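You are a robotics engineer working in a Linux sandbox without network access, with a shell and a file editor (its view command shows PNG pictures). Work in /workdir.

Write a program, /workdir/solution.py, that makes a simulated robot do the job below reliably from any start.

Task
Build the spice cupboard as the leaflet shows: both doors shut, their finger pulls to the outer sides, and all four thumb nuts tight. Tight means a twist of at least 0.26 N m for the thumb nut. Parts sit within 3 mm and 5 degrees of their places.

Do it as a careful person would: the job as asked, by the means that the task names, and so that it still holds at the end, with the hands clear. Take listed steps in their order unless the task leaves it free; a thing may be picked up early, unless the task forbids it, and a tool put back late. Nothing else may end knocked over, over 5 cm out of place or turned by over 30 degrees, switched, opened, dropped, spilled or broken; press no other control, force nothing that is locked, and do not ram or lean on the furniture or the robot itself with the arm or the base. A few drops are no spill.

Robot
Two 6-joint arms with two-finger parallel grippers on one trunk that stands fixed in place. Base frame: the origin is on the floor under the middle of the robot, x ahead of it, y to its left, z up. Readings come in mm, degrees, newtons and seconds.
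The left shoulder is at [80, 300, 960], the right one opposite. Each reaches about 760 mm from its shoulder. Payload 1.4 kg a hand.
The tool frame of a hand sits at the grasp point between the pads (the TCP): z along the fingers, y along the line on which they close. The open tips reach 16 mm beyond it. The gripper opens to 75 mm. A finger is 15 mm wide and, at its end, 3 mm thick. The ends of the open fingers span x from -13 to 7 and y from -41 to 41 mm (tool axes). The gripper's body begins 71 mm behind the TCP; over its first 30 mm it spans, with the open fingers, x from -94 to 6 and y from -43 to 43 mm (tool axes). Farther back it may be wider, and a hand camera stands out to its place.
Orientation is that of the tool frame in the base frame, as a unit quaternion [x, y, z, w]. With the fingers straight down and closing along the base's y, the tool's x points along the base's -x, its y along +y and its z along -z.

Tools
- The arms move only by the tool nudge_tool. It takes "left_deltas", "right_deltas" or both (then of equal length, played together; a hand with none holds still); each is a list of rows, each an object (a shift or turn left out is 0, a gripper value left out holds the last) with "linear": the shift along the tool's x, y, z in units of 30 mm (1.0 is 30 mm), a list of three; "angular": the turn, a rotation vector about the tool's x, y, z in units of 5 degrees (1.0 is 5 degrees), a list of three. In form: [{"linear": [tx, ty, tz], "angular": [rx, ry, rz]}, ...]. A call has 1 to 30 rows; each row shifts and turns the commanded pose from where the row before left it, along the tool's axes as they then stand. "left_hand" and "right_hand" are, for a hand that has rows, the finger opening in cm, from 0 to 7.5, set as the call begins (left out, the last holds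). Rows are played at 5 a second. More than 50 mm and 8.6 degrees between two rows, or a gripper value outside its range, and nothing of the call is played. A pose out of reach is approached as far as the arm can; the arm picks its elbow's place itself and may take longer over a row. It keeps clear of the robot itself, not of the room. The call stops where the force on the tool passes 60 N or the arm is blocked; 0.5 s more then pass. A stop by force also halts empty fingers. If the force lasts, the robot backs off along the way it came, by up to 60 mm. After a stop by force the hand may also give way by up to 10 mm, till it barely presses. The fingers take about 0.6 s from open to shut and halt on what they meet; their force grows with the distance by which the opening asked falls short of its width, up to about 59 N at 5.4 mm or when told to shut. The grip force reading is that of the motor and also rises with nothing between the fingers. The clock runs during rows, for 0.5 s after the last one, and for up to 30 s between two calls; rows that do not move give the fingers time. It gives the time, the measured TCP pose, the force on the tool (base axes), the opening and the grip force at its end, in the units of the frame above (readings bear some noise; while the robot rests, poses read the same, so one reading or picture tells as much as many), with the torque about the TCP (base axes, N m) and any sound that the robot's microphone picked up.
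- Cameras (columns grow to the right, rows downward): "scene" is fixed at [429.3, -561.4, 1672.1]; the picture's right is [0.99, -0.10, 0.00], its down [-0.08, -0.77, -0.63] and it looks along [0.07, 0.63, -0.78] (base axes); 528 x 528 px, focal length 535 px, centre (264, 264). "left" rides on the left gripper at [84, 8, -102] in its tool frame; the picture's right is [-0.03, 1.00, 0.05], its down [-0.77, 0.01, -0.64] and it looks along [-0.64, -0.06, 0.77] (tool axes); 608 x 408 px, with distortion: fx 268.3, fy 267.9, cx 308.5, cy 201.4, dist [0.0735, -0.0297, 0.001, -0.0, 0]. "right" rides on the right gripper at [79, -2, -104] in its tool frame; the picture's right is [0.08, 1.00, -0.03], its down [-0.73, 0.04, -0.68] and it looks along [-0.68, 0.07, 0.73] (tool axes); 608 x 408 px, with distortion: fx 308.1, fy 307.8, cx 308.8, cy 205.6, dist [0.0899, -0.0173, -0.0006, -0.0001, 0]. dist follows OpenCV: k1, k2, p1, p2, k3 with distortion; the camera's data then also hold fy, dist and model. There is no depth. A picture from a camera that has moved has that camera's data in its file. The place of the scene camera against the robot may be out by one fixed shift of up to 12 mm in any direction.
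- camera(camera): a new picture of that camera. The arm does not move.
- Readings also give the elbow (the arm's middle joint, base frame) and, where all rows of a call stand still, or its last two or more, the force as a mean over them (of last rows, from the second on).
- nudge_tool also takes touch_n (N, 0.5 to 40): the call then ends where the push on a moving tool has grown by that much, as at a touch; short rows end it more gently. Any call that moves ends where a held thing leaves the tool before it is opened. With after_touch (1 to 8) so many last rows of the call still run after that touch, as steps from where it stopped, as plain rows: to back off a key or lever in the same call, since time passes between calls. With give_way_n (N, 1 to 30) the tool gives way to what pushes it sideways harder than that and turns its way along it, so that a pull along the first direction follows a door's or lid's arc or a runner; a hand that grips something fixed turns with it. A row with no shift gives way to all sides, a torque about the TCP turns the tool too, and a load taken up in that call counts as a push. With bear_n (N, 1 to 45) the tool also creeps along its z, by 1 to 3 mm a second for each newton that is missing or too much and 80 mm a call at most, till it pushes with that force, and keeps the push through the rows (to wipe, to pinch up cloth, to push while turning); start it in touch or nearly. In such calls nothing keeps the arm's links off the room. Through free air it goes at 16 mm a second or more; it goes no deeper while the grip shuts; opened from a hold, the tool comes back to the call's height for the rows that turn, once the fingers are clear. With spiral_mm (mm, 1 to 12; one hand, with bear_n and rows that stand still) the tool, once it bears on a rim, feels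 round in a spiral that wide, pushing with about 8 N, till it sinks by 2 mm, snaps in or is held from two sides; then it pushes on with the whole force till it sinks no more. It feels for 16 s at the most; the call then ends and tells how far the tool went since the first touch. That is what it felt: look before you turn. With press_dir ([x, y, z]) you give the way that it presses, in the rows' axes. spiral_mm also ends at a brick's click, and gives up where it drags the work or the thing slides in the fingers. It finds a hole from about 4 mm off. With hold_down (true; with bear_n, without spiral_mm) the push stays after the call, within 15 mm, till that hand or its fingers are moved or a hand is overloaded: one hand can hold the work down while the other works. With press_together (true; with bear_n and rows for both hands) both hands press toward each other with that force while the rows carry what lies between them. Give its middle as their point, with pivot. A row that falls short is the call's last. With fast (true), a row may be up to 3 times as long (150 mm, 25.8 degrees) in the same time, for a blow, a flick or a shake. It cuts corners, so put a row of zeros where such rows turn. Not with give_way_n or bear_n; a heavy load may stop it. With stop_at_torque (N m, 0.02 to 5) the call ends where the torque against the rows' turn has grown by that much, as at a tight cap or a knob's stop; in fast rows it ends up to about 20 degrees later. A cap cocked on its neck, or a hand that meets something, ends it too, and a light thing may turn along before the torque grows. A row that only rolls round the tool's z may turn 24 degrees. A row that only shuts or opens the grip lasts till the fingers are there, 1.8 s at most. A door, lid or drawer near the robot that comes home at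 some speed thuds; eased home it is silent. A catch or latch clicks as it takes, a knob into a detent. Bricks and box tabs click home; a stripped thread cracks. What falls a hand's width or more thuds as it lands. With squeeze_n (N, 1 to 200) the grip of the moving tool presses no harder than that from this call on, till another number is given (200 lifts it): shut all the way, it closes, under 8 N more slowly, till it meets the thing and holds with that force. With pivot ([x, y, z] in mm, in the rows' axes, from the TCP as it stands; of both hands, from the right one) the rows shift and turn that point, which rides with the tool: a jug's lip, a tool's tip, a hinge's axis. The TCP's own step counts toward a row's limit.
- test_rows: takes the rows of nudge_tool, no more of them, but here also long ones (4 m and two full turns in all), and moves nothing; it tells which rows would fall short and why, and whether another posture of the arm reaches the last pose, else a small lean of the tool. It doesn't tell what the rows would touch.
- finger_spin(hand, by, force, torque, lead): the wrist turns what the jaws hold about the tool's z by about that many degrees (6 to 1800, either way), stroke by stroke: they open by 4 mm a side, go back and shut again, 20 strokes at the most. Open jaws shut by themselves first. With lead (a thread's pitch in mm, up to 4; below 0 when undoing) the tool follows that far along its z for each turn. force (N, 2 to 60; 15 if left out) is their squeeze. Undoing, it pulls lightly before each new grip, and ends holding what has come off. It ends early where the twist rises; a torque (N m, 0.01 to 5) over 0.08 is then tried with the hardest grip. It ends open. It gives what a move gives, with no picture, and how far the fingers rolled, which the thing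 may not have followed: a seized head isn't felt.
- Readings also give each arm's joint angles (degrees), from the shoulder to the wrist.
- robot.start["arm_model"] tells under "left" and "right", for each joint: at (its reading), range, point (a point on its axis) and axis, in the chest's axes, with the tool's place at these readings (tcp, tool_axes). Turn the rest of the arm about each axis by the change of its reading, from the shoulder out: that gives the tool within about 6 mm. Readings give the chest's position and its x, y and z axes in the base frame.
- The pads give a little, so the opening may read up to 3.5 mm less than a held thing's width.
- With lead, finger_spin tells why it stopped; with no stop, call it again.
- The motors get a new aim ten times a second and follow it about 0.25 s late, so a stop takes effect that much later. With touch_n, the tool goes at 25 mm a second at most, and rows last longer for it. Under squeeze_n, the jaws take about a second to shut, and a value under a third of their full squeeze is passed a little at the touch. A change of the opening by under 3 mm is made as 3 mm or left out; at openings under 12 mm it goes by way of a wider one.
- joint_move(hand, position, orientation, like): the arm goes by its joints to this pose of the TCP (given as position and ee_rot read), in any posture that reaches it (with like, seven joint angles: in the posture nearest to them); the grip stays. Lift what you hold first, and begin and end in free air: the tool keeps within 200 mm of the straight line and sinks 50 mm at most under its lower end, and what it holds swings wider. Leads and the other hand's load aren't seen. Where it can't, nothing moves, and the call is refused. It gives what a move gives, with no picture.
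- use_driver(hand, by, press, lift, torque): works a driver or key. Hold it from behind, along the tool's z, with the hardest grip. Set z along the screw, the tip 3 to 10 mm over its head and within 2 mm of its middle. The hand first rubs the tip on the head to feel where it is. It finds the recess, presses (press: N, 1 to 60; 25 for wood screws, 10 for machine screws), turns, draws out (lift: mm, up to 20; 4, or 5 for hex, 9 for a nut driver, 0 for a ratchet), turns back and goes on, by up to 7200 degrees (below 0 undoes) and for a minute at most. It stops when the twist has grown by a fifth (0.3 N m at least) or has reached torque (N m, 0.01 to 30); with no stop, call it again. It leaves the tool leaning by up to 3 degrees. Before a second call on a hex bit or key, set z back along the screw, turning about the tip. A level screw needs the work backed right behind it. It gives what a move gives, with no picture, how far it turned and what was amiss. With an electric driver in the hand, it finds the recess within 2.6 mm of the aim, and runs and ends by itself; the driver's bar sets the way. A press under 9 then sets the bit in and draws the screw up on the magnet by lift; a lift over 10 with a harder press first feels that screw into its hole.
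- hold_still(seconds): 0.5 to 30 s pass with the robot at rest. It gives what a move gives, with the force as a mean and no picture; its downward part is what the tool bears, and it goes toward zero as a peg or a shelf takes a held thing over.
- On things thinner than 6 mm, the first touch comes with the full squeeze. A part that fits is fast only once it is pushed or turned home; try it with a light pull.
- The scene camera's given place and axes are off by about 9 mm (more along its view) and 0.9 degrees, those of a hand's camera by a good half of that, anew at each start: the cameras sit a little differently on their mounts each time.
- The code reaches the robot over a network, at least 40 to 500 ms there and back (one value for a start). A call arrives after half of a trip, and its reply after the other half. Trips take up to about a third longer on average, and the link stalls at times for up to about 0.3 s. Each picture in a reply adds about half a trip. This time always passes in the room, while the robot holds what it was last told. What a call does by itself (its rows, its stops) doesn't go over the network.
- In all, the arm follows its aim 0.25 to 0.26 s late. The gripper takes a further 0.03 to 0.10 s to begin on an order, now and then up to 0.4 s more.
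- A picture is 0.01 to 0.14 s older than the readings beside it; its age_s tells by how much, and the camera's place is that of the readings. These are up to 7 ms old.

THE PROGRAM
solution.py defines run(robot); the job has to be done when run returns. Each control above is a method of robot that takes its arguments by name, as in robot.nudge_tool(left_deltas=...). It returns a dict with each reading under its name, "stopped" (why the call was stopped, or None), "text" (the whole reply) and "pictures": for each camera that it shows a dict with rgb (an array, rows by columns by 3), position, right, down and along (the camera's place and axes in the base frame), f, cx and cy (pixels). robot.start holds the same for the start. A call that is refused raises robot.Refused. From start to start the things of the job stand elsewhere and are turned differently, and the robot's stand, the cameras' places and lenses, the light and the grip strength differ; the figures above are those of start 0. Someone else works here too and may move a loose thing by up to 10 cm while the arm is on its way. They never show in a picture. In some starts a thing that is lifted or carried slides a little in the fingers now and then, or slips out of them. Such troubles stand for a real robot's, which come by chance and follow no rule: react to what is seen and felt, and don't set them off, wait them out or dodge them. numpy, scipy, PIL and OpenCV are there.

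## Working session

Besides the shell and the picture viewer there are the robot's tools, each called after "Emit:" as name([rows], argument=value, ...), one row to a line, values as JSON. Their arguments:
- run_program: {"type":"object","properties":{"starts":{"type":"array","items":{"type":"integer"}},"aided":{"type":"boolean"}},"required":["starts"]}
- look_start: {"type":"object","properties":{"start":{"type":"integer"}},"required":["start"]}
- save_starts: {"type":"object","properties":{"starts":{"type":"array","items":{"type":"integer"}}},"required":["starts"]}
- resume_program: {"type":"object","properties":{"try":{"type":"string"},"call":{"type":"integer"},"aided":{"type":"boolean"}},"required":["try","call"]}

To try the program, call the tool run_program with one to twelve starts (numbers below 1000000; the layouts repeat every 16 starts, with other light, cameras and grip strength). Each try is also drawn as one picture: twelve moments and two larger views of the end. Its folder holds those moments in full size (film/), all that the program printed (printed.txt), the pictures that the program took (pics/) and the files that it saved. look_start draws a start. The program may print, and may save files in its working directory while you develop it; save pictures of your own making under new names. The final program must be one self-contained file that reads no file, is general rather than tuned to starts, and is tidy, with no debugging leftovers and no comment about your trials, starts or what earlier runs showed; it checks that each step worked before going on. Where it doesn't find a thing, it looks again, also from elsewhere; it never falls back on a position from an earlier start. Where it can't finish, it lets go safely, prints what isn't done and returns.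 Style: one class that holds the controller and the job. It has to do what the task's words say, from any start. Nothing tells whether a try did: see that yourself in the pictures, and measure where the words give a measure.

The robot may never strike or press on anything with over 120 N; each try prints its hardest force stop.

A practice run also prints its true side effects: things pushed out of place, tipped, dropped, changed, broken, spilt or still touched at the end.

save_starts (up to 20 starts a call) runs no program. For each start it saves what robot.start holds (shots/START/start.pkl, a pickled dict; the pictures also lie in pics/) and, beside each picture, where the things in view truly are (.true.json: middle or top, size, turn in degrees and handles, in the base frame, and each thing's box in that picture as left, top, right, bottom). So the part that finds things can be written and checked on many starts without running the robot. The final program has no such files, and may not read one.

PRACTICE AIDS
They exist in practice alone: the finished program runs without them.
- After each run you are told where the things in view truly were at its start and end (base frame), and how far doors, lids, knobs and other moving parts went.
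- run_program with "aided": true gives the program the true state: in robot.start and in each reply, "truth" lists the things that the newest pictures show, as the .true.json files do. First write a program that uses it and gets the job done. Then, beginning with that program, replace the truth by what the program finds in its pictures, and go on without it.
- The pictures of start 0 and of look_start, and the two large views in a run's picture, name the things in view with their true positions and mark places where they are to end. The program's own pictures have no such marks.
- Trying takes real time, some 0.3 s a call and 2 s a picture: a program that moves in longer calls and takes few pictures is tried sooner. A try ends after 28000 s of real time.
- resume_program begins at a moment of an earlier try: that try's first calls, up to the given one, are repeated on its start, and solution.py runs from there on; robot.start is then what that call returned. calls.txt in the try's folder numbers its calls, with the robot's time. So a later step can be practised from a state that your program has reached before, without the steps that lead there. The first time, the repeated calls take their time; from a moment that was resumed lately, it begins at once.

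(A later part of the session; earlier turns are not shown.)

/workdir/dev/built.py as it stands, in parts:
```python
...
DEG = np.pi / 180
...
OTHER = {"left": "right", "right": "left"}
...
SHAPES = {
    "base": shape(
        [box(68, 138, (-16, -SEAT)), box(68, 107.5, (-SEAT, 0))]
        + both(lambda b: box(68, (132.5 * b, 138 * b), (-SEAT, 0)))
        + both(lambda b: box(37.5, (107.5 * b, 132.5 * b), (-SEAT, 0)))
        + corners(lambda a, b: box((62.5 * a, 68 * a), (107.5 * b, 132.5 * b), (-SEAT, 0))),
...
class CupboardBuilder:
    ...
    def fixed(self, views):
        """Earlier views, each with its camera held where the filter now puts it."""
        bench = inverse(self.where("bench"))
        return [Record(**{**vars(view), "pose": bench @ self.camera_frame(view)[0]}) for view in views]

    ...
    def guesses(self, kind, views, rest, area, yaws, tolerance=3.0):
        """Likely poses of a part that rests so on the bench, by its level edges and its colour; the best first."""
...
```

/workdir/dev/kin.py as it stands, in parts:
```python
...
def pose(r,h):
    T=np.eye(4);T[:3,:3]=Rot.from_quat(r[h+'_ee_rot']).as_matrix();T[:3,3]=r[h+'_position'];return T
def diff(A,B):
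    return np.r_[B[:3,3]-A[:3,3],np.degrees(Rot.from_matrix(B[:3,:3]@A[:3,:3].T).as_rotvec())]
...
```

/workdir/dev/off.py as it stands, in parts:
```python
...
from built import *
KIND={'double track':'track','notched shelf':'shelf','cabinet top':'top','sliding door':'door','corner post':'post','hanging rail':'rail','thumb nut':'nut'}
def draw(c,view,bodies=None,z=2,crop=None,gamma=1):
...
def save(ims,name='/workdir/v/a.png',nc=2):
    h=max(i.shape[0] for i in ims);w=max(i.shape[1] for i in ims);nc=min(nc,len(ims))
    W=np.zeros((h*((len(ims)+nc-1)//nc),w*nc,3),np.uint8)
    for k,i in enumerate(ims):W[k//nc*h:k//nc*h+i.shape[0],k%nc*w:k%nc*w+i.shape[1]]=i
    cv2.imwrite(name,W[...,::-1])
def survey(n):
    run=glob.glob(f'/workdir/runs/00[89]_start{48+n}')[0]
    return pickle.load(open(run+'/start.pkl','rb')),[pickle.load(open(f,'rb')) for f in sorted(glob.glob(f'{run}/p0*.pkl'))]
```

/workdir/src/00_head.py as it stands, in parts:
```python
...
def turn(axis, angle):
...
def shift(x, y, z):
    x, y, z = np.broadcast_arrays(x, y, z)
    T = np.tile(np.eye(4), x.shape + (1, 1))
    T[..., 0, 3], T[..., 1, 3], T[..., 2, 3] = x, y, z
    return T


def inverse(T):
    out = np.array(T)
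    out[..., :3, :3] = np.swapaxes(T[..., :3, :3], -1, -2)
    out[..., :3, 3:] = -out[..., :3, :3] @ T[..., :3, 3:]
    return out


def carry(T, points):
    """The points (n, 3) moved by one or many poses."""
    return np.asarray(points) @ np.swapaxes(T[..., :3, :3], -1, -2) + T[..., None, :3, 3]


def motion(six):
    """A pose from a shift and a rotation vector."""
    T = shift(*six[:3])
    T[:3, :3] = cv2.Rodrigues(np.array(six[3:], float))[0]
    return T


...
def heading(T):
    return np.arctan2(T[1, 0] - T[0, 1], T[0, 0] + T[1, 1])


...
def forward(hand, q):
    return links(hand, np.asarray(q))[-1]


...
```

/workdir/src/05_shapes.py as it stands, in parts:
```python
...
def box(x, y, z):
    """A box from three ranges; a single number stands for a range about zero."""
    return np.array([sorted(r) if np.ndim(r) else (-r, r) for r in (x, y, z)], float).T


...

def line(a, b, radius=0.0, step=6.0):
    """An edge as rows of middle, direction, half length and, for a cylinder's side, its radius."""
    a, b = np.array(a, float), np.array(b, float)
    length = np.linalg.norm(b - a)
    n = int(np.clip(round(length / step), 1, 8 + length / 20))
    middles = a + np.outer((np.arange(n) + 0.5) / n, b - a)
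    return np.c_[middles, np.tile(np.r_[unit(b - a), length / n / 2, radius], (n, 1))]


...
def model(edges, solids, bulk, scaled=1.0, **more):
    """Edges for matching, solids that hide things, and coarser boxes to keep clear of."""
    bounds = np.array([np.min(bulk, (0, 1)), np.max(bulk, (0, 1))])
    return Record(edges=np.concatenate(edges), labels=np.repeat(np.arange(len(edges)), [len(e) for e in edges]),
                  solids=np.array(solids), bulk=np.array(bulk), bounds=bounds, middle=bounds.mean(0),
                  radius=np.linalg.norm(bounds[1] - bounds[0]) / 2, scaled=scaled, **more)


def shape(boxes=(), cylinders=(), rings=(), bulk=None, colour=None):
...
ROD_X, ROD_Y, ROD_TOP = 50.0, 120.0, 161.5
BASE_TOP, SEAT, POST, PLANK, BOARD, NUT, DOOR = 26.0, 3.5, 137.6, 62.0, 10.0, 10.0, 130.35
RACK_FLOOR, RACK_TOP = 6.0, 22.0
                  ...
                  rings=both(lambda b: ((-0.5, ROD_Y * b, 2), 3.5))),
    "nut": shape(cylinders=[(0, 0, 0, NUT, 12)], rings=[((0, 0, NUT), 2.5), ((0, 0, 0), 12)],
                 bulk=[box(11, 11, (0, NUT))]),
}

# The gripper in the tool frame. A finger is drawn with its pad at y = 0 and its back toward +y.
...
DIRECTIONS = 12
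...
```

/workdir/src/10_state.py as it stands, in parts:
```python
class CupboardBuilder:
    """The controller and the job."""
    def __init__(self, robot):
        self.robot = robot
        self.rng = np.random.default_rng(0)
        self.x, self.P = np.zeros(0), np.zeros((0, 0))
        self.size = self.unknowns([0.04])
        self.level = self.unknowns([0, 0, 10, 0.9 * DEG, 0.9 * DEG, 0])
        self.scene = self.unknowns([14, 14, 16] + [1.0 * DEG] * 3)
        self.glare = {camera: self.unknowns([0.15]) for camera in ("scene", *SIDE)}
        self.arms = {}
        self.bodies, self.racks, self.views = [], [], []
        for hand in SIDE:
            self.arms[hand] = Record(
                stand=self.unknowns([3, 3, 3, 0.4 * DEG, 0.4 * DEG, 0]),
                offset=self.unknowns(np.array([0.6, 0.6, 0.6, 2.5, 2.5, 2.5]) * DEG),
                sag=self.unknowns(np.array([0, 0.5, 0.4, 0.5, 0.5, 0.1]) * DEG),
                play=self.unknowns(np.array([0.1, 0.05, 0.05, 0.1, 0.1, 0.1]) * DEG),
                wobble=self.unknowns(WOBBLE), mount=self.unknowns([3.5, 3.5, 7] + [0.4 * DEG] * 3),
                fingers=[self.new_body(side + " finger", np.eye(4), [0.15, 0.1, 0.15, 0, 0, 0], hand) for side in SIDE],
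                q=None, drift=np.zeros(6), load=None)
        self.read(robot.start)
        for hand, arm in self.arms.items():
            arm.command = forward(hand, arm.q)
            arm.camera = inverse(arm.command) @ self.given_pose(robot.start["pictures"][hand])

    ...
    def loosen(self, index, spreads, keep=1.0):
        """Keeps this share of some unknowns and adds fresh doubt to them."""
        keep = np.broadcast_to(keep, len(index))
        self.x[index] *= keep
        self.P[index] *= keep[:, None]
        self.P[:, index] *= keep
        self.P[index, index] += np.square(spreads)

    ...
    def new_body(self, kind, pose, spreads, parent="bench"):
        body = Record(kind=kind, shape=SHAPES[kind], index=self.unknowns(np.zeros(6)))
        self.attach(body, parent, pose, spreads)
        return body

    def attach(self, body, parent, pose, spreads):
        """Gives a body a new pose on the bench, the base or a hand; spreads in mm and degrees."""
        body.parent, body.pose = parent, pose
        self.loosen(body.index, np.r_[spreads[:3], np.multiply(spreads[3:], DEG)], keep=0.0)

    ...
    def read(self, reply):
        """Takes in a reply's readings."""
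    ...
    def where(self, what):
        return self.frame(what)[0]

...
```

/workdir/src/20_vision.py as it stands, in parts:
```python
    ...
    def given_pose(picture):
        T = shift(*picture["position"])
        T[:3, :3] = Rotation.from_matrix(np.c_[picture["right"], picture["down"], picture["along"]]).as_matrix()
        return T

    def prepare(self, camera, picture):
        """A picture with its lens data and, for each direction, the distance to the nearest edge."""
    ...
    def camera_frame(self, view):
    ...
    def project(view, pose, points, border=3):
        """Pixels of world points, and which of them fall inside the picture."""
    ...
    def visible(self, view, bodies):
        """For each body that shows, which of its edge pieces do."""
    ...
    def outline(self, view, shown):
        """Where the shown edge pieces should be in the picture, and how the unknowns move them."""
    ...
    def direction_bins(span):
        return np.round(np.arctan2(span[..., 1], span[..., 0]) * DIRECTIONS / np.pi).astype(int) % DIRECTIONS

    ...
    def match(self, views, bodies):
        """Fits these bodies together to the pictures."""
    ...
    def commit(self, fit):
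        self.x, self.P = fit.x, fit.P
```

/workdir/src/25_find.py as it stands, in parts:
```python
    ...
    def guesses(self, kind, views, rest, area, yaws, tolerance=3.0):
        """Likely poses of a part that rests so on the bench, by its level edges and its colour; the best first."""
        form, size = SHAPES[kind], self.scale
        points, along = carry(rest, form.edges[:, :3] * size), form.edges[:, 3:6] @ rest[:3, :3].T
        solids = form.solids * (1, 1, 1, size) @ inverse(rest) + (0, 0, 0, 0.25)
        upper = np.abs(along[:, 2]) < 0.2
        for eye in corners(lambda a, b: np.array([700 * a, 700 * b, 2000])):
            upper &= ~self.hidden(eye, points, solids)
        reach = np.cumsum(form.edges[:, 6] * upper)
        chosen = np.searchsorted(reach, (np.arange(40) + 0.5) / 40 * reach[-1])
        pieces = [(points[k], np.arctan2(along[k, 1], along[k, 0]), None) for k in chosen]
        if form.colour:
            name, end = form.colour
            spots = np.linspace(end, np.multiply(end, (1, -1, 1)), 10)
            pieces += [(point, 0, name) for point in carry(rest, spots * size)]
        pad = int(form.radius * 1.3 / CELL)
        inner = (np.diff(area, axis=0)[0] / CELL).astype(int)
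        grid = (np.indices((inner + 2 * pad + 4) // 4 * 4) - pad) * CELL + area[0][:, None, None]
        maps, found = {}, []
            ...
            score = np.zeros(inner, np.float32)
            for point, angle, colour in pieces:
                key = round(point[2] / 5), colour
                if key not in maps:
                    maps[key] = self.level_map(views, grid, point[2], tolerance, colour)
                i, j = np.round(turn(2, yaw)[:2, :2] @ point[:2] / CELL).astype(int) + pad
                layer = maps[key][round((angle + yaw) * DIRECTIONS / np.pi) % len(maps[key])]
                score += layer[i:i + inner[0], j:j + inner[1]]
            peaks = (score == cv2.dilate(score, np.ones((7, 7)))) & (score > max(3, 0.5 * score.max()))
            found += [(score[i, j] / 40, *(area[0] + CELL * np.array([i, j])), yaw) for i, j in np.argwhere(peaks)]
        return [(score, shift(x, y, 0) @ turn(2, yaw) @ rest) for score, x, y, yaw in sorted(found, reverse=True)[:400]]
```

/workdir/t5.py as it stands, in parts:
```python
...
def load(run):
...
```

```bash
cd /workdir && sed -i 's/stand=self.unknowns(\[3, 3, 3, 0.4 \* DEG, 0.4 \* DEG, 0\])/stand=self.unknowns([6, 6, 4, 0.4 * DEG, 0.4 * DEG, 0])/' src/10_state.py && python -c "import sys;sys.path.insert(0,'dev');import off"; (python t12.py 0 1 2 3 4 5 6 7 > v/o1 2>&1 &  python t12.py 8 9 10 11 12 13 14 15 > v/o2 2>&1; wait)
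cat > t13.py <<'E'
import sys;sys.path.insert(0,'dev')
from off import *
def distinct(G,n,d,sym):
    out=[]
    for s,T in G:
        if all(np.linalg.norm((T-U)[:3,3])>d or np.cos(sym*(heading(T)-heading(U)))<.5 for _,U in out):out.append((s,T))
        if len(out)==n:break
    return out
for n in map(int,sys.argv[1:]):
    st,D=survey(n);c=pickle.load(open(f'v/cal{n}.pkl','rb'));t0=time.time()
    truth={(KIND[t['name']],tuple(t['centre'])):t for d in D for t in d['truth']}
    V=c.fixed(c.views);c.P[0,:]=c.P[:,0]=0;line_=[]
    for kind,count,z,sym,sp in [('door',2,6,1,[5,2,.7,.3,3,1.5]),('short plank',4,6,2,[1.5,1.5,.7,.3,1,2]),('long plank',2,6,2,[1.5,2,.7,.3,1,1]),('post',4,6,4,[1.5,1.5,.7,1,1,4]),('shelf',1,0,1,[2,2,.7,.3,.3,1.5]),('top',1,20,1,[5,5,5,3,3,2]),('rail',1,0,1,[2,3,.7,.3,.3,1.5]),('track',1,0,2,[2,3,.7,.3,.3,1.5]),('nut',4,22,0,[1.5,1.5,1,.3,.3,0])]:
        step=max(2,min(10,200/np.linalg.norm(SHAPES[kind].bounds[1,:2])))
        G=c.guesses(kind,V,shift(0,0,z),np.array([[150,-550],[850,720]]),np.arange(0,360/sym if sym else 1,step)*DEG,6 if kind=='top' else 3)
        b=c.new_body(kind,np.eye(4),sp);c.bodies.append(b);F=[]
        for s,T in distinct(G,count+3,20,sym):
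            if kind in('door',):T=T@shift(0,0,0)
            c.attach(b,'bench',T,sp);f=c.match(V,[b])
            if not f.extent:continue
            T=T@motion(f.x[b.index]);p=(c.where('bench')@T@np.r_[b.shape.middle*c.scale,1])[:3]
            err=min([np.linalg.norm((p-k[1])[:2]) for k in truth if k[0]==kind]+[99])
            F.append((f.quality,s,T,err,f.extent))
        c.bodies.pop()
        line_.append(kind[:3]+':'+','.join('%d/%d%s'%(s*100,q*100,'' if e<16 else 'x') for q,s,T,e,x in F))
        for q,s,T,e,x in sorted(F,key=lambda f:-f[0]-f[1])[:count]:c.bodies.append(c.new_body(kind,T,sp))
    print(n,'%.0fs'%(time.time()-t0),' '.join(line_))
    pickle.dump(c,open(f'v/det{n}.pkl','wb'))
E
(python t13.py 0 1 2 3 > v/o1 2>&1 &  python t13.py 8 9 10 11 > v/o2 2>&1; wait; cat v/o1 v/o2)
```

```text
Traceback (most recent call last):
  File "/workdir/t13.py", line 11, in <module>
    truth={(KIND[t['name']],tuple(t['centre'])):t for d in D for t in d['truth']}
            ~~~~^^^^^^^^^^^
KeyError: 'short plank'
Traceback (most recent call last):
  File "/workdir/t13.py", line 11, in <module>
    truth={(KIND[t['name']],tuple(t['centre'])):t for d in D for t in d['truth']}
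            ~~~~^^^^^^^^^^^
KeyError: 'short plank'
```

```bash
cd /workdir && sed -i "s/^KIND={/KIND={'short plank':'short plank','long plank':'long plank',/" dev/off.py; (python t13.py 0 1 2 3 > v/o1 2>&1 &  python t13.py 8 9 10 11 > v/o2 2>&1; wait; cat v/o1 v/o2)
```

```text
0 12s doo:58/64,58/68,54/53,53/50,49/34x sho:46/65x,46/63x,45/63,45/75,44/71,44/60x,44/59x lon:38/67,36/67,35/40x,34/38x,33/37x pos:31/61,30/52,29/72,27/72,27/56,27/28x,26/29x she:73/86,51/62x,46/62,42/55x top:55/62,40/47,34/39x,33/40x rai:47/74,37/65x,36/66x,34/50x tra:37/48,35/55x,33/48x,32/36x nut:36/58x,36/61x,34/60x,33/67x,27/46x,26/38x,25/50x
1 13s doo:67/82,67/79,63/61,58/61x,57/72 sho:54/73x,50/82x,50/81,50/64x,50/65x,48/78,48/72x lon:49/88,44/74x,43/65x,42/87,39/70x pos:32/72,31/66,30/70,29/69,25/23x,25/38x,25/63 she:54/81,41/48x,39/59x,39/50x top:68/76,46/50x,41/50x,40/38x rai:50/80,43/63x,41/55x,39/44x tra:36/84,36/42x,35/45x,35/42x nut:52/54,50/57,47/61,46/52x,27/34x,27/44x
2 13s doo:46/32,45/36x,45/51,44/43x,44/44x sho:46/69x,46/70x,45/62x,45/75,45/56x,41/63x,41/58x lon:35/49x,35/76,34/45x,33/27x,32/47x pos:27/40x,27/41x,27/38x,26/67,26/46x,25/34x,25/30x she:76/76,50/47x,49/51x,46/59x top:60/60,40/50,38/47x,34/52x rai:47/80,39/62x,37/57x,37/56x tra:38/50,37/40x,37/43x,37/36x nut:39/59x,35/54x,33/63x,32/56x,30/50x,26/52x,25/44x
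3 14s doo:58/69,58/74,57/62,56/51,50/44 sho:48/67x,45/56x,44/61x,43/52x,41/60x,39/59x,39/69x lon:28/79,27/43x,26/42x,26/71,26/34x pos:30/34x,28/69,28/33x,27/33x,26/60,26/34x,26/31x she:53/75,37/39x,36/46x,35/31x top:58/65,44/52,40/47x,38/49x rai:56/75,36/61x,36/32x,35/42x tra:41/64,36/58,34/60x,33/25x nut:33/65x,32/48x,31/53x,31/46x,27/46x,27/46x,26/44x
Traceback (most recent call last):
  File "/workdir/t13.py", line 11, in <module>
    truth={(KIND[t['name']],tuple(t['centre'])):t for d in D for t in d['truth']}
            ~~~~^^^^^^^^^^^
KeyError: 'batten rest'
```

```bash
cd /workdir && sed -i "s/KIND\[t\['name'\]\]/KIND.get(t['name'],t['name'])/" t13.py && cat > t14.py <<'E'
import sys;sys.path.insert(0,'dev')
from off import *
W=np.full((4*300,4*480,3),255,np.uint8);names=set()
for n in range(16):
    st,D=survey(n);c=pickle.load(open(f'v/cal{n}.pkl','rb'));B=c.where(c.bodies[0])
    truth={(t['name'],tuple(t['centre'])):t for d in D for t in d['truth']}
    px=lambda p:np.c_[n%4*480+260-p[:,1]/3,n//4*300+320-p[:,0]/3].astype(np.int32)
    R=np.array([[1,1,0],[1,-1,0],[-1,-1,0],[-1,1,0]])
    cv2.polylines(W,[px(carry(B,R*[68,138,0]*c.scale))],True,(255,0,0),2)
    for t in truth.values():
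        if t['name'] not in names and t['name'] not in KIND or t['name']=='thumb nut' and n in(6,13):print(n,t)
        names.add(t['name'])
        cv2.polylines(W,[px(carry(shift(*t['centre'])@turn(2,t['yaw']*DEG),R*t['size']/2))],True,(0,0,255) if t['name'] in KIND else (0,160,0))
    for s in(1,-1):cv2.circle(W,tuple(px(np.array([[60,300*s]]))[0].tolist()),200,(190,190,190))
    cv2.putText(W,str(n),(n%4*480+10,n//4*300+30),0,.8,(0,0,0))
save([W])
E
python t14.py
```

```text
6 {'name': 'thumb nut', 'centre': [397.0, -163.0, 755.0], 'size': [27.0, 27.0, 13.0], 'yaw': 15.0, 'tilt': 0, 'foot_top_z': [748.0, 761.0]}
6 {'name': 'post board', 'centre': [428.0, -262.0, 737.0], 'size': [245.0, 125.0, 23.0], 'yaw': -95.0, 'tilt': 0, 'foot_top_z': [725.0, 748.0]}
6 {'name': 'polish sprayer', 'centre': [641.0, -550.0, 788.0], 'size': [41.0, 41.0, 125.0], 'yaw': -39.0, 'tilt': 0, 'foot_top_z': [725.0, 850.0]}
6 {'name': 'plank holder', 'centre': [398.0, 354.0, 737.0], 'size': [261.0, 73.0, 23.0], 'yaw': -87.0, 'tilt': 0, 'foot_top_z': [725.0, 748.0]}
6 {'name': 'cork block', 'centre': [549.0, -652.0, 762.0], 'size': [27.0, 43.0, 72.0], 'yaw': -109.0, 'tilt': 0, 'foot_top_z': [725.0, 798.0]}
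8 {'name': 'batten rest', 'centre': [588.0, -375.0, 737.0], 'size': [181.0, 82.0, 22.0], 'yaw': -95.0, 'tilt': 0, 'foot_top_z': [726.0, 748.0]}
13 {'name': 'thumb nut', 'centre': [359.0, -194.0, 759.0], 'size': [25.0, 25.0, 12.0], 'yaw': 170.0, 'tilt': 0, 'foot_top_z': [753.0, 765.0]}
13 {'name': 'thumb nut', 'centre': [372.0, -274.0, 759.0], 'size': [25.0, 25.0, 12.0], 'yaw': 107.0, 'tilt': 0, 'foot_top_z': [753.0, 765.0]}
13 {'name': 'thumb nut', 'centre': [362.0, -333.0, 759.0], 'size': [25.0, 25.0, 12.0], 'yaw': -174.0, 'tilt': 0, 'foot_top_z': [753.0, 765.0]}
13 {'name': 'thumb nut', 'centre': [377.0, -392.0, 759.0], 'size': [25.0, 25.0, 12.0], 'yaw': -83.0, 'tilt': 0, 'foot_top_z': [753.0, 765.0]}
```

View /workdir/v/a.png

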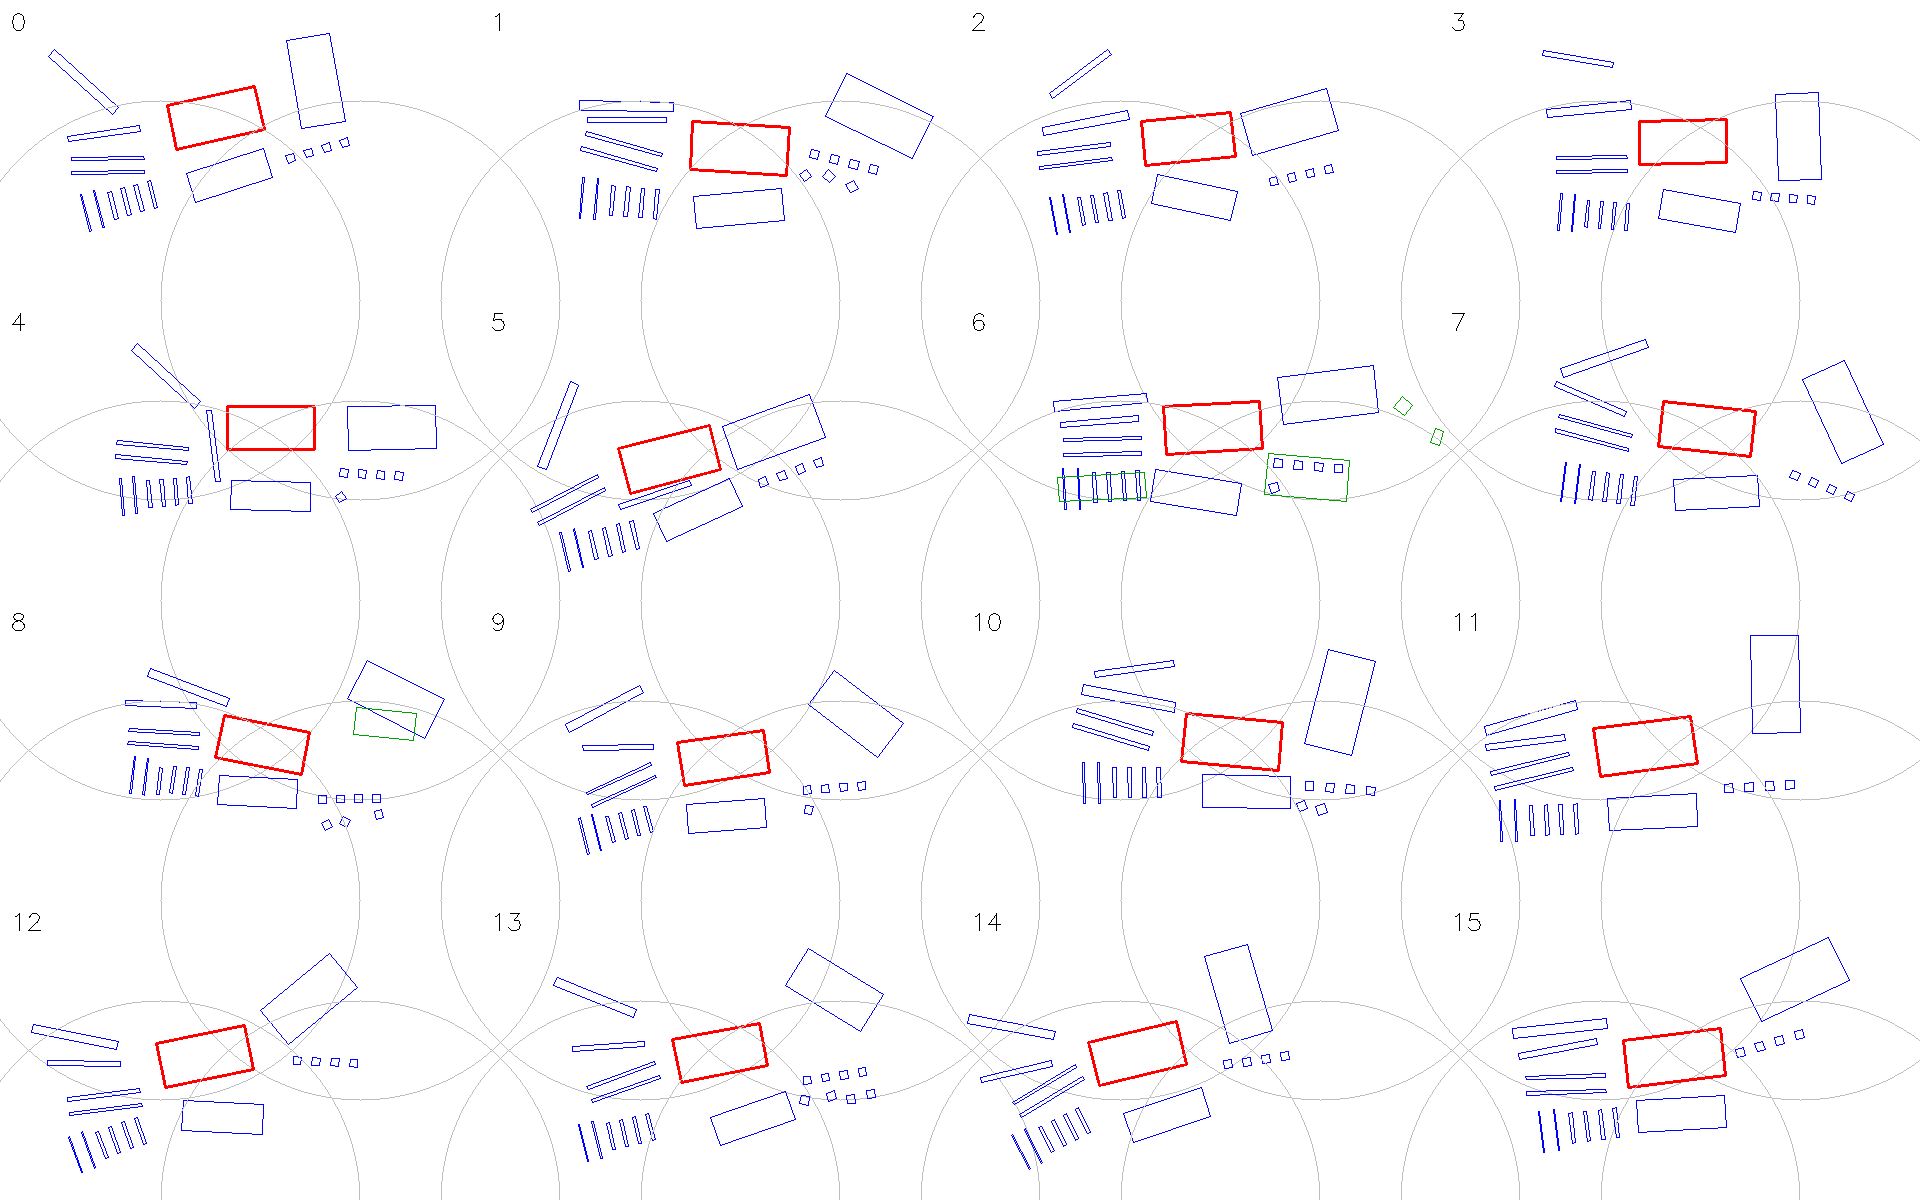

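```bash
cd /workdir && python - <<'E'
p='src/05_shapes.py';s=open(p).read()
s=s.replace("62.0, 10.0, 10.0, 130.35","62.0, 10.0, 12.0, 130.35")
s=s.replace('''shape(cylinders=[(0, 0, 0, NUT, 12)], rings=[((0, 0, NUT), 2.5), ((0, 0, 0), 12)],
                 bulk=[box(11, 11, (0, NUT))]),
}
''','''shape(cylinders=[(0, 0, 0, NUT, 12.5)], rings=[((0, 0, NUT), 3), ((0, 0, 0), 12.5)],
                 bulk=[box(12, 12, (0, NUT))]),
    "plank rack": shape([box(35, 125, (0, RACK_TOP))]),
    "long rack": shape([box(44, 85, (0, RACK_TOP))]),
    "post rack": shape([box(60, 117.5, (0, RACK_TOP))]),
}
# What the slots of each rack are cut for: kind, x, y and turn.
SLOTS = {
    "plank rack": [("door" if y > 42 else "short plank", 0, y, np.pi / 2) for y in range(-105, 106, 42)],
    "long rack": [("long plank", x, 0, 0) for x in (-22, 22)],
    "post rack": [("post", 32.3, y, 0) for y in range(-87, 88, 58)],
}
# How many turns about the upright leave a thing the same.
SYMMETRY = {"post": 4, "long plank": 2, "short plank": 2, "track": 2, "long rack": 2, "nut": 24}


def filled_rack(kind):
    """One model of a rack with all that stands in it."""
    edges, solids = [SHAPES[kind].edges], [SHAPES[kind].solids]
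    for part, x, y, yaw in SLOTS[kind]:
        T, form = shift(x, y, RACK_FLOOR) @ turn(2, yaw), SHAPES[part]
        moved = np.c_[carry(T, form.edges[:, :3]), form.edges[:, 3:6] @ T[:3, :3].T, form.edges[:, 6:]]
        edges += [moved[form.labels == label] for label in np.unique(form.labels)]
        solids.append(form.solids @ inverse(T))
    return model(edges, np.concatenate(solids), SHAPES[kind].bulk, colour=None)


SHAPES.update({"full " + kind: filled_rack(kind) for kind in SLOTS})
''')
open(p,'w').write(s)
p='src/25_find.py';s=open(p).read()
s=s.replace("""        upper = np.abs(along[:, 2]) < 0.2
""","""        upper = (np.abs(along[:, 2]) < 0.2) & (np.bincount(form.labels, np.abs(along[:, 2]))[form.labels] < 3)
""")
s=s.replace("""        chosen = np.searchsorted(reach, (np.arange(40) + 0.5) / 40 * reach[-1])
""","""        n = int(np.clip(reach[-1] / 6, 24, 100))
        chosen = np.searchsorted(reach, (np.arange(n) + 0.5) / n * reach[-1])
""").replace("score > max(3, 0.5 * score.max())","score > max(0.07 * n, 0.5 * score.max())").replace("score[i, j] / 40","score[i, j] / n")
s+='''    def erase(self, views, bodies):
        """Takes the edges that these bodies account for out of the views."""
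        for view in views:
            shown = self.visible(view, bodies)
            if shown:
                e = self.outline(view, shown)
                view.distance = view.distance.copy()
                for middle, span, k in zip(e.pixels, e.span, self.direction_bins(e.span)):
                    ends = np.round([middle - span, middle + span]).astype(int).tolist()
                    for layer in range(k - 2, k + 3):
                        cv2.line(view.distance[layer % DIRECTIONS], *ends, 60, 4)

    def overlaps(self, body, pose):
        """Whether the body would lie inside another one."""
        points = carry(pose, body.shape.edges[:, :3] * self.scale)
        others = [self.solids(other) for other in self.bodies + self.racks if other is not body]
        return bool(others) and (depth_in(np.concatenate(others), points) > 1.5).mean() > 0.03

    def locate(self, body, views, guesses, spreads, tries=6):
        """Fits the body from each of the best distinct guesses; gives the best fit's quality and pose."""
        fold = SYMMETRY.get(body.kind, 1) % 24
        tried, best = [], (0.0, None)
        for score, guess in guesses:
            if any(np.linalg.norm(guess[:3, 3] - T[:3, 3]) < 0.15 * body.shape.radius + 5
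                   and np.cos(fold * (heading(guess @ inverse(T)))) > 0.8 for T in tried):
                continue
            if self.overlaps(body, self.where("bench") @ guess):
                continue
            tried.append(guess)
            self.attach(body, "bench", guess, spreads)
            fit = self.match(views, [body])
            if fit.extent:
                merit = fit.quality * fit.extent / (fit.extent + 40) + 0.3 * score
                best = max(best, (merit, guess @ motion(fit.x[body.index])), key=lambda b: b[0])
                self.note(body.kind, score, fit, guess)
            if len(tried) == tries:
                break
        return best

    def note(self, *a):
        pass

'''
open(p,'w').write(s)
p='src/05_shapes.py';s=open(p).read()
s=s.replace('''def line(a, b''','''def depth_in(solids, points):
    """How deep each point lies in any of the solids; outside, about minus its distance."""
    heights = solids[..., :3].astype(np.float32) @ points.T.astype(np.float32) + solids[..., 3:].astype(np.float32)
    return -heights.max(1).min(0)


def line(a, b''')
open(p,'w').write(s)
E
python -c "import sys;sys.path.insert(0,'dev');import off"; (python t12.py 0 1 2 3 4 5 6 7 > v/o1 2>&1 &  python t12.py 8 9 10 11 12 13 14 15 > v/o2 2>&1; wait)
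cat > t13.py <<'E'
import sys;sys.path.insert(0,'dev')
from off import *
for n in map(int,sys.argv[1:]):
    st,D=survey(n);c=pickle.load(open(f'v/cal{n}.pkl','rb'));t0=time.time()
    truth={(KIND.get(t['name'],t['name']),tuple(t['centre'])):t for d in D for t in d['truth']}
    V=c.fixed(c.views);line_=[];c.erase(V,c.bodies);N=[]
    CupboardBuilder.note=lambda s,k,sc,f,g:N.append('%d/%d'%(sc*100,f.quality*100))
    for kind,z,sp in [('plank rack',0,[2,2,.7,.2,.2,1.5]),('long rack',0,[2,2,.7,.2,.2,1.5]),('post rack',0,[2,2,.7,.2,.2,1.5]),('shelf',0,[2,2,.7,.3,.3,1.5]),('top',20,[5,5,5,3,3,2]),('rail',0,[2,3,.7,.3,.3,1.5]),('track',0,[2,6,.7,.3,.3,1.5])]+[('nut',22,[1.5,1.5,.7,.3,.3,0])]*4:
        name=('full ' if kind in SLOTS else '')+kind;N.clear()
        if c.bodies[-1].kind!='nut':G=c.guesses(name,V,shift(0,0,z*c.scale),np.array([[150,-550],[850,720]]) if kind!='nut' else c.racks[-1].pose[:2,3]+[[-130,-140],[90,140]],np.arange(0,360/SYMMETRY.get(kind,1),2.5 if kind!='nut' else 99)*DEG,6 if kind=='top' else 3)
        b=c.new_body(name,np.eye(4),sp);c.bodies.append(b)
        q,T=c.locate(b,V,G,sp,4)
        if T is None:c.bodies.pop();line_.append(kind+' NONE');continue
        c.attach(b,'bench',T,[1,1,.5,.2,.2,.5]);new=[b]
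        if kind in SLOTS:
            c.racks.append(c.bodies.pop());b.kind=kind;b.shape=SHAPES[kind]
            new=[c.new_body(k,T@shift(x*c.scale,y*c.scale,RACK_FLOOR)@turn(2,yaw),{'door':[.7,2,.4,.2,3,1],'post':[.7,.7,.4,.5,.5,2]}.get(k,[.7,2,.4,.2,.7,.7])) for k,x,y,yaw in SLOTS[kind]];c.bodies+=new
            for p in new:
                f=c.match(V,[p])
                if f.extent:c.commit(f)
        c.erase(V,new+[b])
        err=[min([np.linalg.norm((carry(c.where(p),[p.shape.middle*c.scale])[0]-k[1])[:2]) for k in truth if k[0]==p.kind]+[99]) for p in new]
        line_.append(kind[:3]+':'+','.join(N[:2 if kind=='nut' else 4])+('' if max(err)<20 or kind=='nut' else ' X%d'%max(err)))
    print(n,'%.0fs'%(time.time()-t0),' '.join(line_))
    pickle.dump(c,open(f'v/det{n}.pkl','wb'))
E
(python t13.py 0 1 2 3 4 5 6 7 > v/o1 2>&1 &  python t13.py 8 9 10 11 12 13 14 15 > v/o2 2>&1; wait; cat v/o1 v/o2)
```

```text
0 15s pla:36/82,31/44,26/38,26/63 lon:44/70,29/49,28/43,28/53 pos:26/46,25/57,23/28,22/27 she:66/84,32/56,32/44,29/39 top:52/67,44/43,26/45,24/39 rai:50/75,31/45,30/25,30/44 tra:41/51,36/44,32/35,32/42 nut NONE nut NONE nut NONE nut NONE
1 15s pla:32/72,30/61,26/63,23/42 lon:46/71,39/58,36/54,30/49 pos:37/69,31/59,29/58,24/53 she:57/80,38/51,36/58,36/48 top:56/72,33/58,29/48,28/38 rai:44/79,34/32,33/29,33/33 tra:38/68,36/41,36/41,35/45 nut:43/77,41/79 nut:43/77,37/78 nut:37/78,34/78 nut:37/78
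2 14s pla:25/46,24/70,20/42,19/38 lon:40/78,36/58,35/62,33/54 pos:26/51,23/31,23/31,22/31 she:59/73,40/48,39/45,34/59 top:55/66,38/50,31/44,25/42 rai:50/81,34/23,33/19,32/26 tra:38/50,38/36,37/39,37/42 nut:47/74,45/63 nut:45/63,40/75 nut:45/61,38/67 nut:45/64
3 14s pla:26/65,24/44,21/47,20/54 lon:42/69,35/57,32/55,30/51 pos:23/65,20/55,19/29,19/31 she:48/73,34/41,34/47,29/37 top:55/68,47/54,26/36,25/47 rai:52/74,33/35,33/29,33/34 tra:40/63,36/54,35/25,34/27 nut NONE nut NONE nut NONE nut NONE
4 14s pla:23/44,23/50,17/29,17/27 lon:48/80,41/61,39/62,35/57 pos:34/66,32/80,27/52,25/55 she:51/74,30/40,28/35,27/39 top:53/75,38/43,26/48,26/39 rai:51/74,35/50,32/49,32/42 tra:41/46,40/45,40/67,40/43 nut NONE nut NONE nut NONE nut NONE
5 13s pla:18/49,17/28,17/26,17/28 lon:41/78,33/48,31/58,29/52 pos:21/58,21/50,18/29,18/46 she:44/62,32/45,27/43,27/46 top:55/65,37/54,31/49,29/49 rai:43/58,37/34,36/33,33/35 tra:29/61,28/33,28/56,27/32 nut:43/63,38/68 nut:43/64,38/69 nut:43/63,35/72 nut:43/64
6 14s pla:37/67,31/51,25/48,24/47 lon:40/79,34/63,32/56,31/66 pos:39/63,33/69,32/53,30/56 she:62/78,44/55,39/50,32/47 top:63/73,41/60,38/54,36/62 rai:57/85,36/44,35/67,35/68 tra:38/74,38/62,37/61,37/51 nut:53/77,51/76 nut:51/76 nut NONE nut NONE
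7 13s pla:31/54,29/65,25/45,24/49 lon:51/82,40/64,38/62,33/58 pos:33/69,28/62,25/53,23/55 she:57/71,41/39,38/39,35/44 top:34/74,30/62,28/25,25/34 rai:47/87,31/40,30/54,30/66 tra:37/73,34/65,33/39,33/42 nut:45/63,41/76 nut:45/64,37/58 nut:37/59,36/64 nut:37/59
8 15s pla:24/42,24/51,19/35,19/26 lon:44/74,35/62,32/59,27/56 pos:21/56,20/49,19/25,19/27 she:55/65,32/40,31/33,29/37 top:47/62,31/34,27/48,24/34 rai:47/64,38/45,37/38,37/39 tra:39/48,39/46,37/46,37/46 nut NONE nut NONE nut NONE nut NONE
9 14s pla:21/55,21/73,20/44,17/40 lon:43/74,34/55,29/53,24/45 pos:27/62,27/75,24/58,20/48 she:35/73,23/41,22/36,22/27 top:44/78,30/45,26/37,25/36 rai:49/58,41/31,40/28,36/25 tra:42/60,36/31,35/43,35/25 nut NONE nut NONE nut NONE nut NONE
10 14s pla:28/54,26/51,23/44,22/43 lon:36/65,33/58,29/58,28/52 pos:29/63,25/55,25/48,24/40 she:52/73,34/39,28/56,26/45 top:45/68,33/35,32/48,28/37 rai:38/73,31/48,31/63,31/56 tra:41/76,36/71,33/34,33/40 nut:40/62,38/65 nut:40/62,38/63 nut:38/65,34/61 nut:34/63
11 15s pla:22/32,22/45,20/31,20/33 lon:40/60,36/53,31/44,29/49 pos:28/63,28/55,26/45,26/51 she:47/65,31/45,27/33,26/44 top:60/74,42/53,38/50,32/43 rai:44/56,34/45,31/45,31/41 tra:35/33,34/30,33/33,33/49 X99 nut:43/63,41/75 nut:43/63,38/69 nut:43/63,36/64 nut:36/65
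12 13s pla:18/25,17/49,16/43,16/27 lon:28/62,24/50,23/42,22/39 pos:33/60,31/51,27/42,25/5 she:23/31,23/36,22/27,22/27 X99 top:52/64,37/44,27/48,26/50 rai:40/66,38/37,36/39,36/31 tra:33/61,30/35,27/31,27/33 nut:40/47,39/56 nut:40/50,39/53 nut:40/51,39/55 nut:40/48
13 13s pla:18/22,17/22,16/24,16/33 X99 lon:22/45,18/21,18/34,17/36 X80 pos:22/59,21/70,19/31,19/60 she:37/83,36/49,31/40,25/54 top:46/51,44/66,29/43,29/29 rai:46/71,36/38,34/54,33/35 tra:39/72,33/65,33/39,31/37 nut NONE nut NONE nut NONE nut NONE
14 13s pla:23/34,22/68,19/42,19/34 lon:41/78,30/57,29/59,28/56 pos:28/56,26/63,24/9,24/10 she:53/78,38/48,37/50,33/47 top:46/63,34/54,32/55,27/40 rai:43/85,34/75,33/32,33/37 tra:33/35,33/36,33/62,33/35 nut:45/72,44/71 nut:45/72,44/72 nut:44/71,37/69 nut:37/70
15 14s pla:21/59,20/49,19/42,19/29 lon:42/54,38/55,32/45,27/45 pos:27/62,24/50,22/50,21/49 she:56/62,35/37,29/28,28/29 top:47/67,37/44,31/45,27/33 rai:52/77,36/62,36/37,35/36 tra:41/57,37/41,36/53,36/43 nut:46/75,43/79 nut:46/75,43/72 nut:43/73,39/74 nut:39/75
```

```bash
cd /workdir && cat > t15.py <<'E'
import sys;sys.path.insert(0,'dev')
from off import *
ims=[]
for a in sys.argv[1:]:
    n,i,*crop=map(int,a.split(':'));c=pickle.load(open(f'v/det{n}.pkl','rb'))
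    ims.append(draw(c,c.views[i],c.bodies+c.racks,z=640/crop[2] if crop else 1.3,crop=crop))
save(ims,nc=3 if len(ims)!=4 else 2)
E
python t15.py 4:0:220:290:260 10:2:400:250:300 4:7:330:290:240
python - <<'E'
import sys;sys.path.insert(0,'dev')
from off import *
for n in (0,1,3,4,6,7,10,15):
    st,D=survey(n);c=pickle.load(open(f'v/det{n}.pkl','rb'))
    truth={(KIND.get(t['name'],t['name']),tuple(t['centre'])):t for d in D for t in d['truth']}
    sp=np.array(sorted([k[1] for k in truth if k[0] in('short plank','door')],key=lambda p:p[1]));po=np.array(sorted([k[1] for k in truth if k[0]=='post'],key=lambda p:p[1]));lp=np.array([k[1] for k in truth if k[0]=='long plank'])
    s=[t['size'][0] for k,t in truth.items() if k[0]=='rail'][0]/268
    print(n,'%.3f %.3f'%(s,c.scale),*[np.linalg.norm(np.diff(p[:,:2],axis=0),axis=1)/s for p in(sp,po,lp)],[(t['name'],(np.array(t['size'])/s).round()) for t in truth.values() if 'holder' in t['name']])
E
```

```text
0 0.970 0.979 [42.5  41.77 41.77 45.75 41.77] [57.77 58.05 58.05] [44.34] []
1 1.052 1.050 [41.99 41.99 41.91 45.78 41.99] [57.85 57.85 57.85] [44.51] []
3 0.944 0.946 [42.49 41.43 42.58 44.6  42.49] [57.36 58.41 57.36] [43.44] []
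4 0.951 0.954 [42.25 42.25 42.16 45.39 41.2 ] [57.89 57.89 57.89] [44.34] []
6 1.045 1.042 [41.2  42.21 42.16 45.08 42.16] [57.63 58.58 57.71] [44.03] [('plank holder', array([250.,  70.,  22.]))]
7 1.007 1.000 [42.11 41.98 41.98 44.94 41.98] [57.51 58.44 58.09] [44.06] []
10 1.056 1.052 [41.67 41.68 42.61 44.52 42.61] [57.96 57.96 57.96] [44.36] []
15 1.060 1.059 [41.91 41.79 41.79 45.54 41.91] [58.21 57.94 58.21] [44.39] []
```

View /workdir/v/a.png

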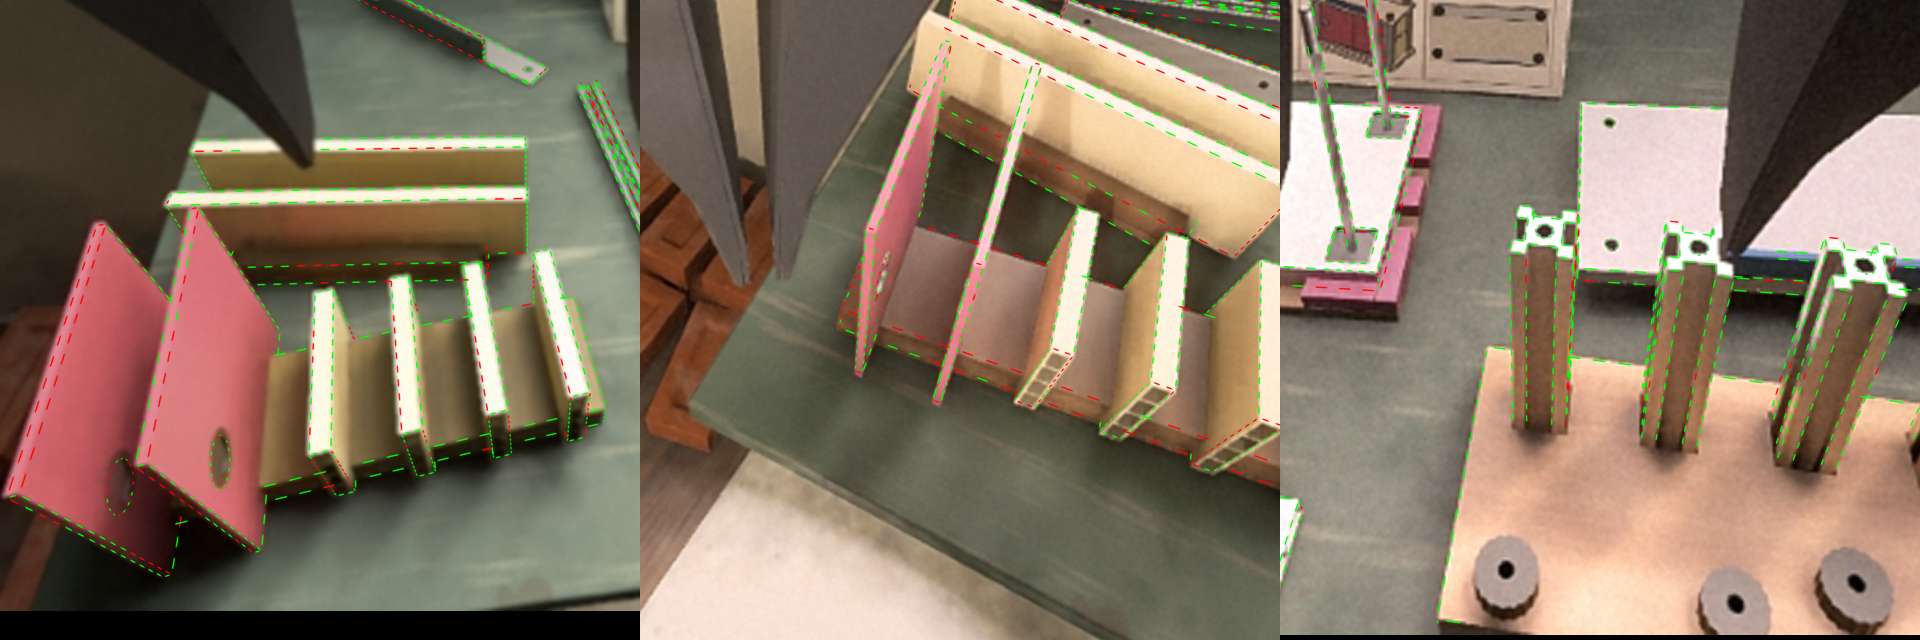

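```bash
cd /workdir && cat > t16.py <<'E'
import sys;sys.path.insert(0,'dev')
from off import *
D=[pickle.load(open(f,'rb')) for f in sorted(glob.glob(f'runs/007_start6/p*.pkl'))]
st=dict(D[0]['r']);st['pictures']={'left':D[0]['pic'],'right':D[3]['pic']}
for k in D[3]['r']:
    if k.startswith('right_'):st[k]=D[3]['r'][k]
c=CupboardBuilder(Record(start=st))
for a,v in zip(c.arms.values(),[([-1.45,-.79,.62,0,.03,0],[.14,-.25,.53,-2.64,-.22,-1.06],[0,.66,-.33,.47,.43,0],[3.01,-2.4,-4.38,-.01,.32,.14]),([.21,.68,-.28,.03,-.3,0],[.01,.5,0,-1.79,.05,.12],[0,.57,-.22,.48,.57,0],[-2.46,.71,-5.87,.11,-.2,-.05])]):
    k=np.r_[1,1,1,DEG,DEG,DEG];c.x[a.stand]=v[0]*k;c.x[a.offset]=np.array(v[1])*DEG;c.x[a.sag]=np.array(v[2])*DEG;c.x[a.mount]=v[3]*k;print(a.camera[:3,3],(a.camera@motion(c.x[a.mount]))[:3,3])
ims=[]
for i in (7,8):
    d=pickle.load(open(f'runs/005_start6/p{i:03d}.pkl','rb'));c.read(d['r']);v=c.prepare(d['cam'],d['pic']);h=OTHER[d['cam']];print(h,c.arms[h].opening)
    C=c.camera_frame(v)[0];T=c.where(h);print((inverse(T)@C)[:3,3])
    # rectify onto tool plane y=0
    X,Z=np.meshgrid(np.arange(-160,170,.5),np.arange(-300,40,.5))
    p=c.project(v,C,carry(T,np.c_[X.ravel(),0*X.ravel(),Z.ravel()]))[0].reshape(X.shape+(2,)).astype(np.float32)
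    im=cv2.remap((255*(v.rgb/255)**.5).astype(np.uint8),p,None,cv2.INTER_CUBIC)
    for x in range(-150,170,25):
        for z in range(-300,40,25):cv2.circle(im,((x+160)*2,(z+300)*2),2 if x%100==0 and z%100==0 else 1,(255,0,0),-1)
    ims.append(im)
save(ims)
E
python t16.py
```

```text
[  79.29    3.43 -101.32] [  83.79    6.53 -103.36]
[  82.15   -3.06 -100.72] [  84.71   -5.51 -106.06]
right 75.1
[-171.48  385.51  171.47]
right 75.1
[-183.93  542.47  170.5 ]
```

View /workdir/v/a.png

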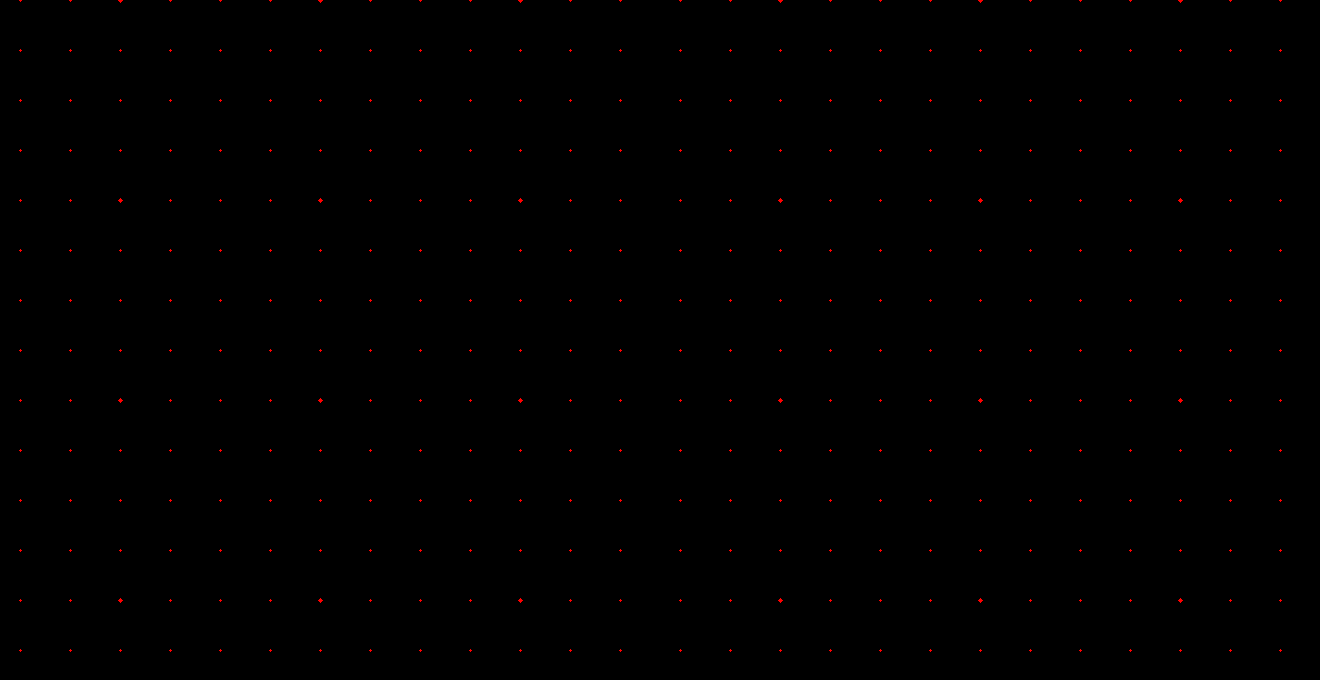

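```bash
cd /workdir && python - <<'E'
s=open('t16.py').read()
a=s.index("D=[");b=s.index("ims=[]")
s=s[:a]+"c=pickle.load(open('v/cal4.pkl','rb'))\n"+s[b:].replace("005_start6","006_start4").replace("    C=c.camera_frame","    a=c.arms[d['cam']];a.camera=inverse(forward(d['cam'],a.q))@v.given;c.loosen(a.mount,[4,4,7,.007,.007,.007],0);f=c.match([v],a.fingers);print(f.quality,a.opening);c.commit(f)\n    C=c.camera_frame")
s+="\nfor i in range(1,12):\n d=pickle.load(open(f'runs/006_start4/p{i:03d}.pkl','rb'));c.read(d['r'])\n if i in(7,8,10,2):print(d['cam'],(inverse(forward(d['cam'],c.arms[d['cam']].q))@c.given_pose(d['pic']))[:3,2:].T.ravel())\n"
open('t16.py','w').write(s)
E
python t16.py
```

```text
right 75.1
0.9418010377628571 75.1
[-15.19 344.67 -73.66]
right 75.1
0.9696568322546767 75.1
[344.62  16.67 -76.48]
left [  -0.65   -0.05    0.76   80.27    8.93 -104.75]
left [  -0.65   -0.05    0.76   80.13    8.95 -104.42]
left [  -0.65   -0.05    0.76   80.13    8.95 -104.42]
right [  -0.6     0.03    0.8    79.91  -13.57 -101.5 ]
```

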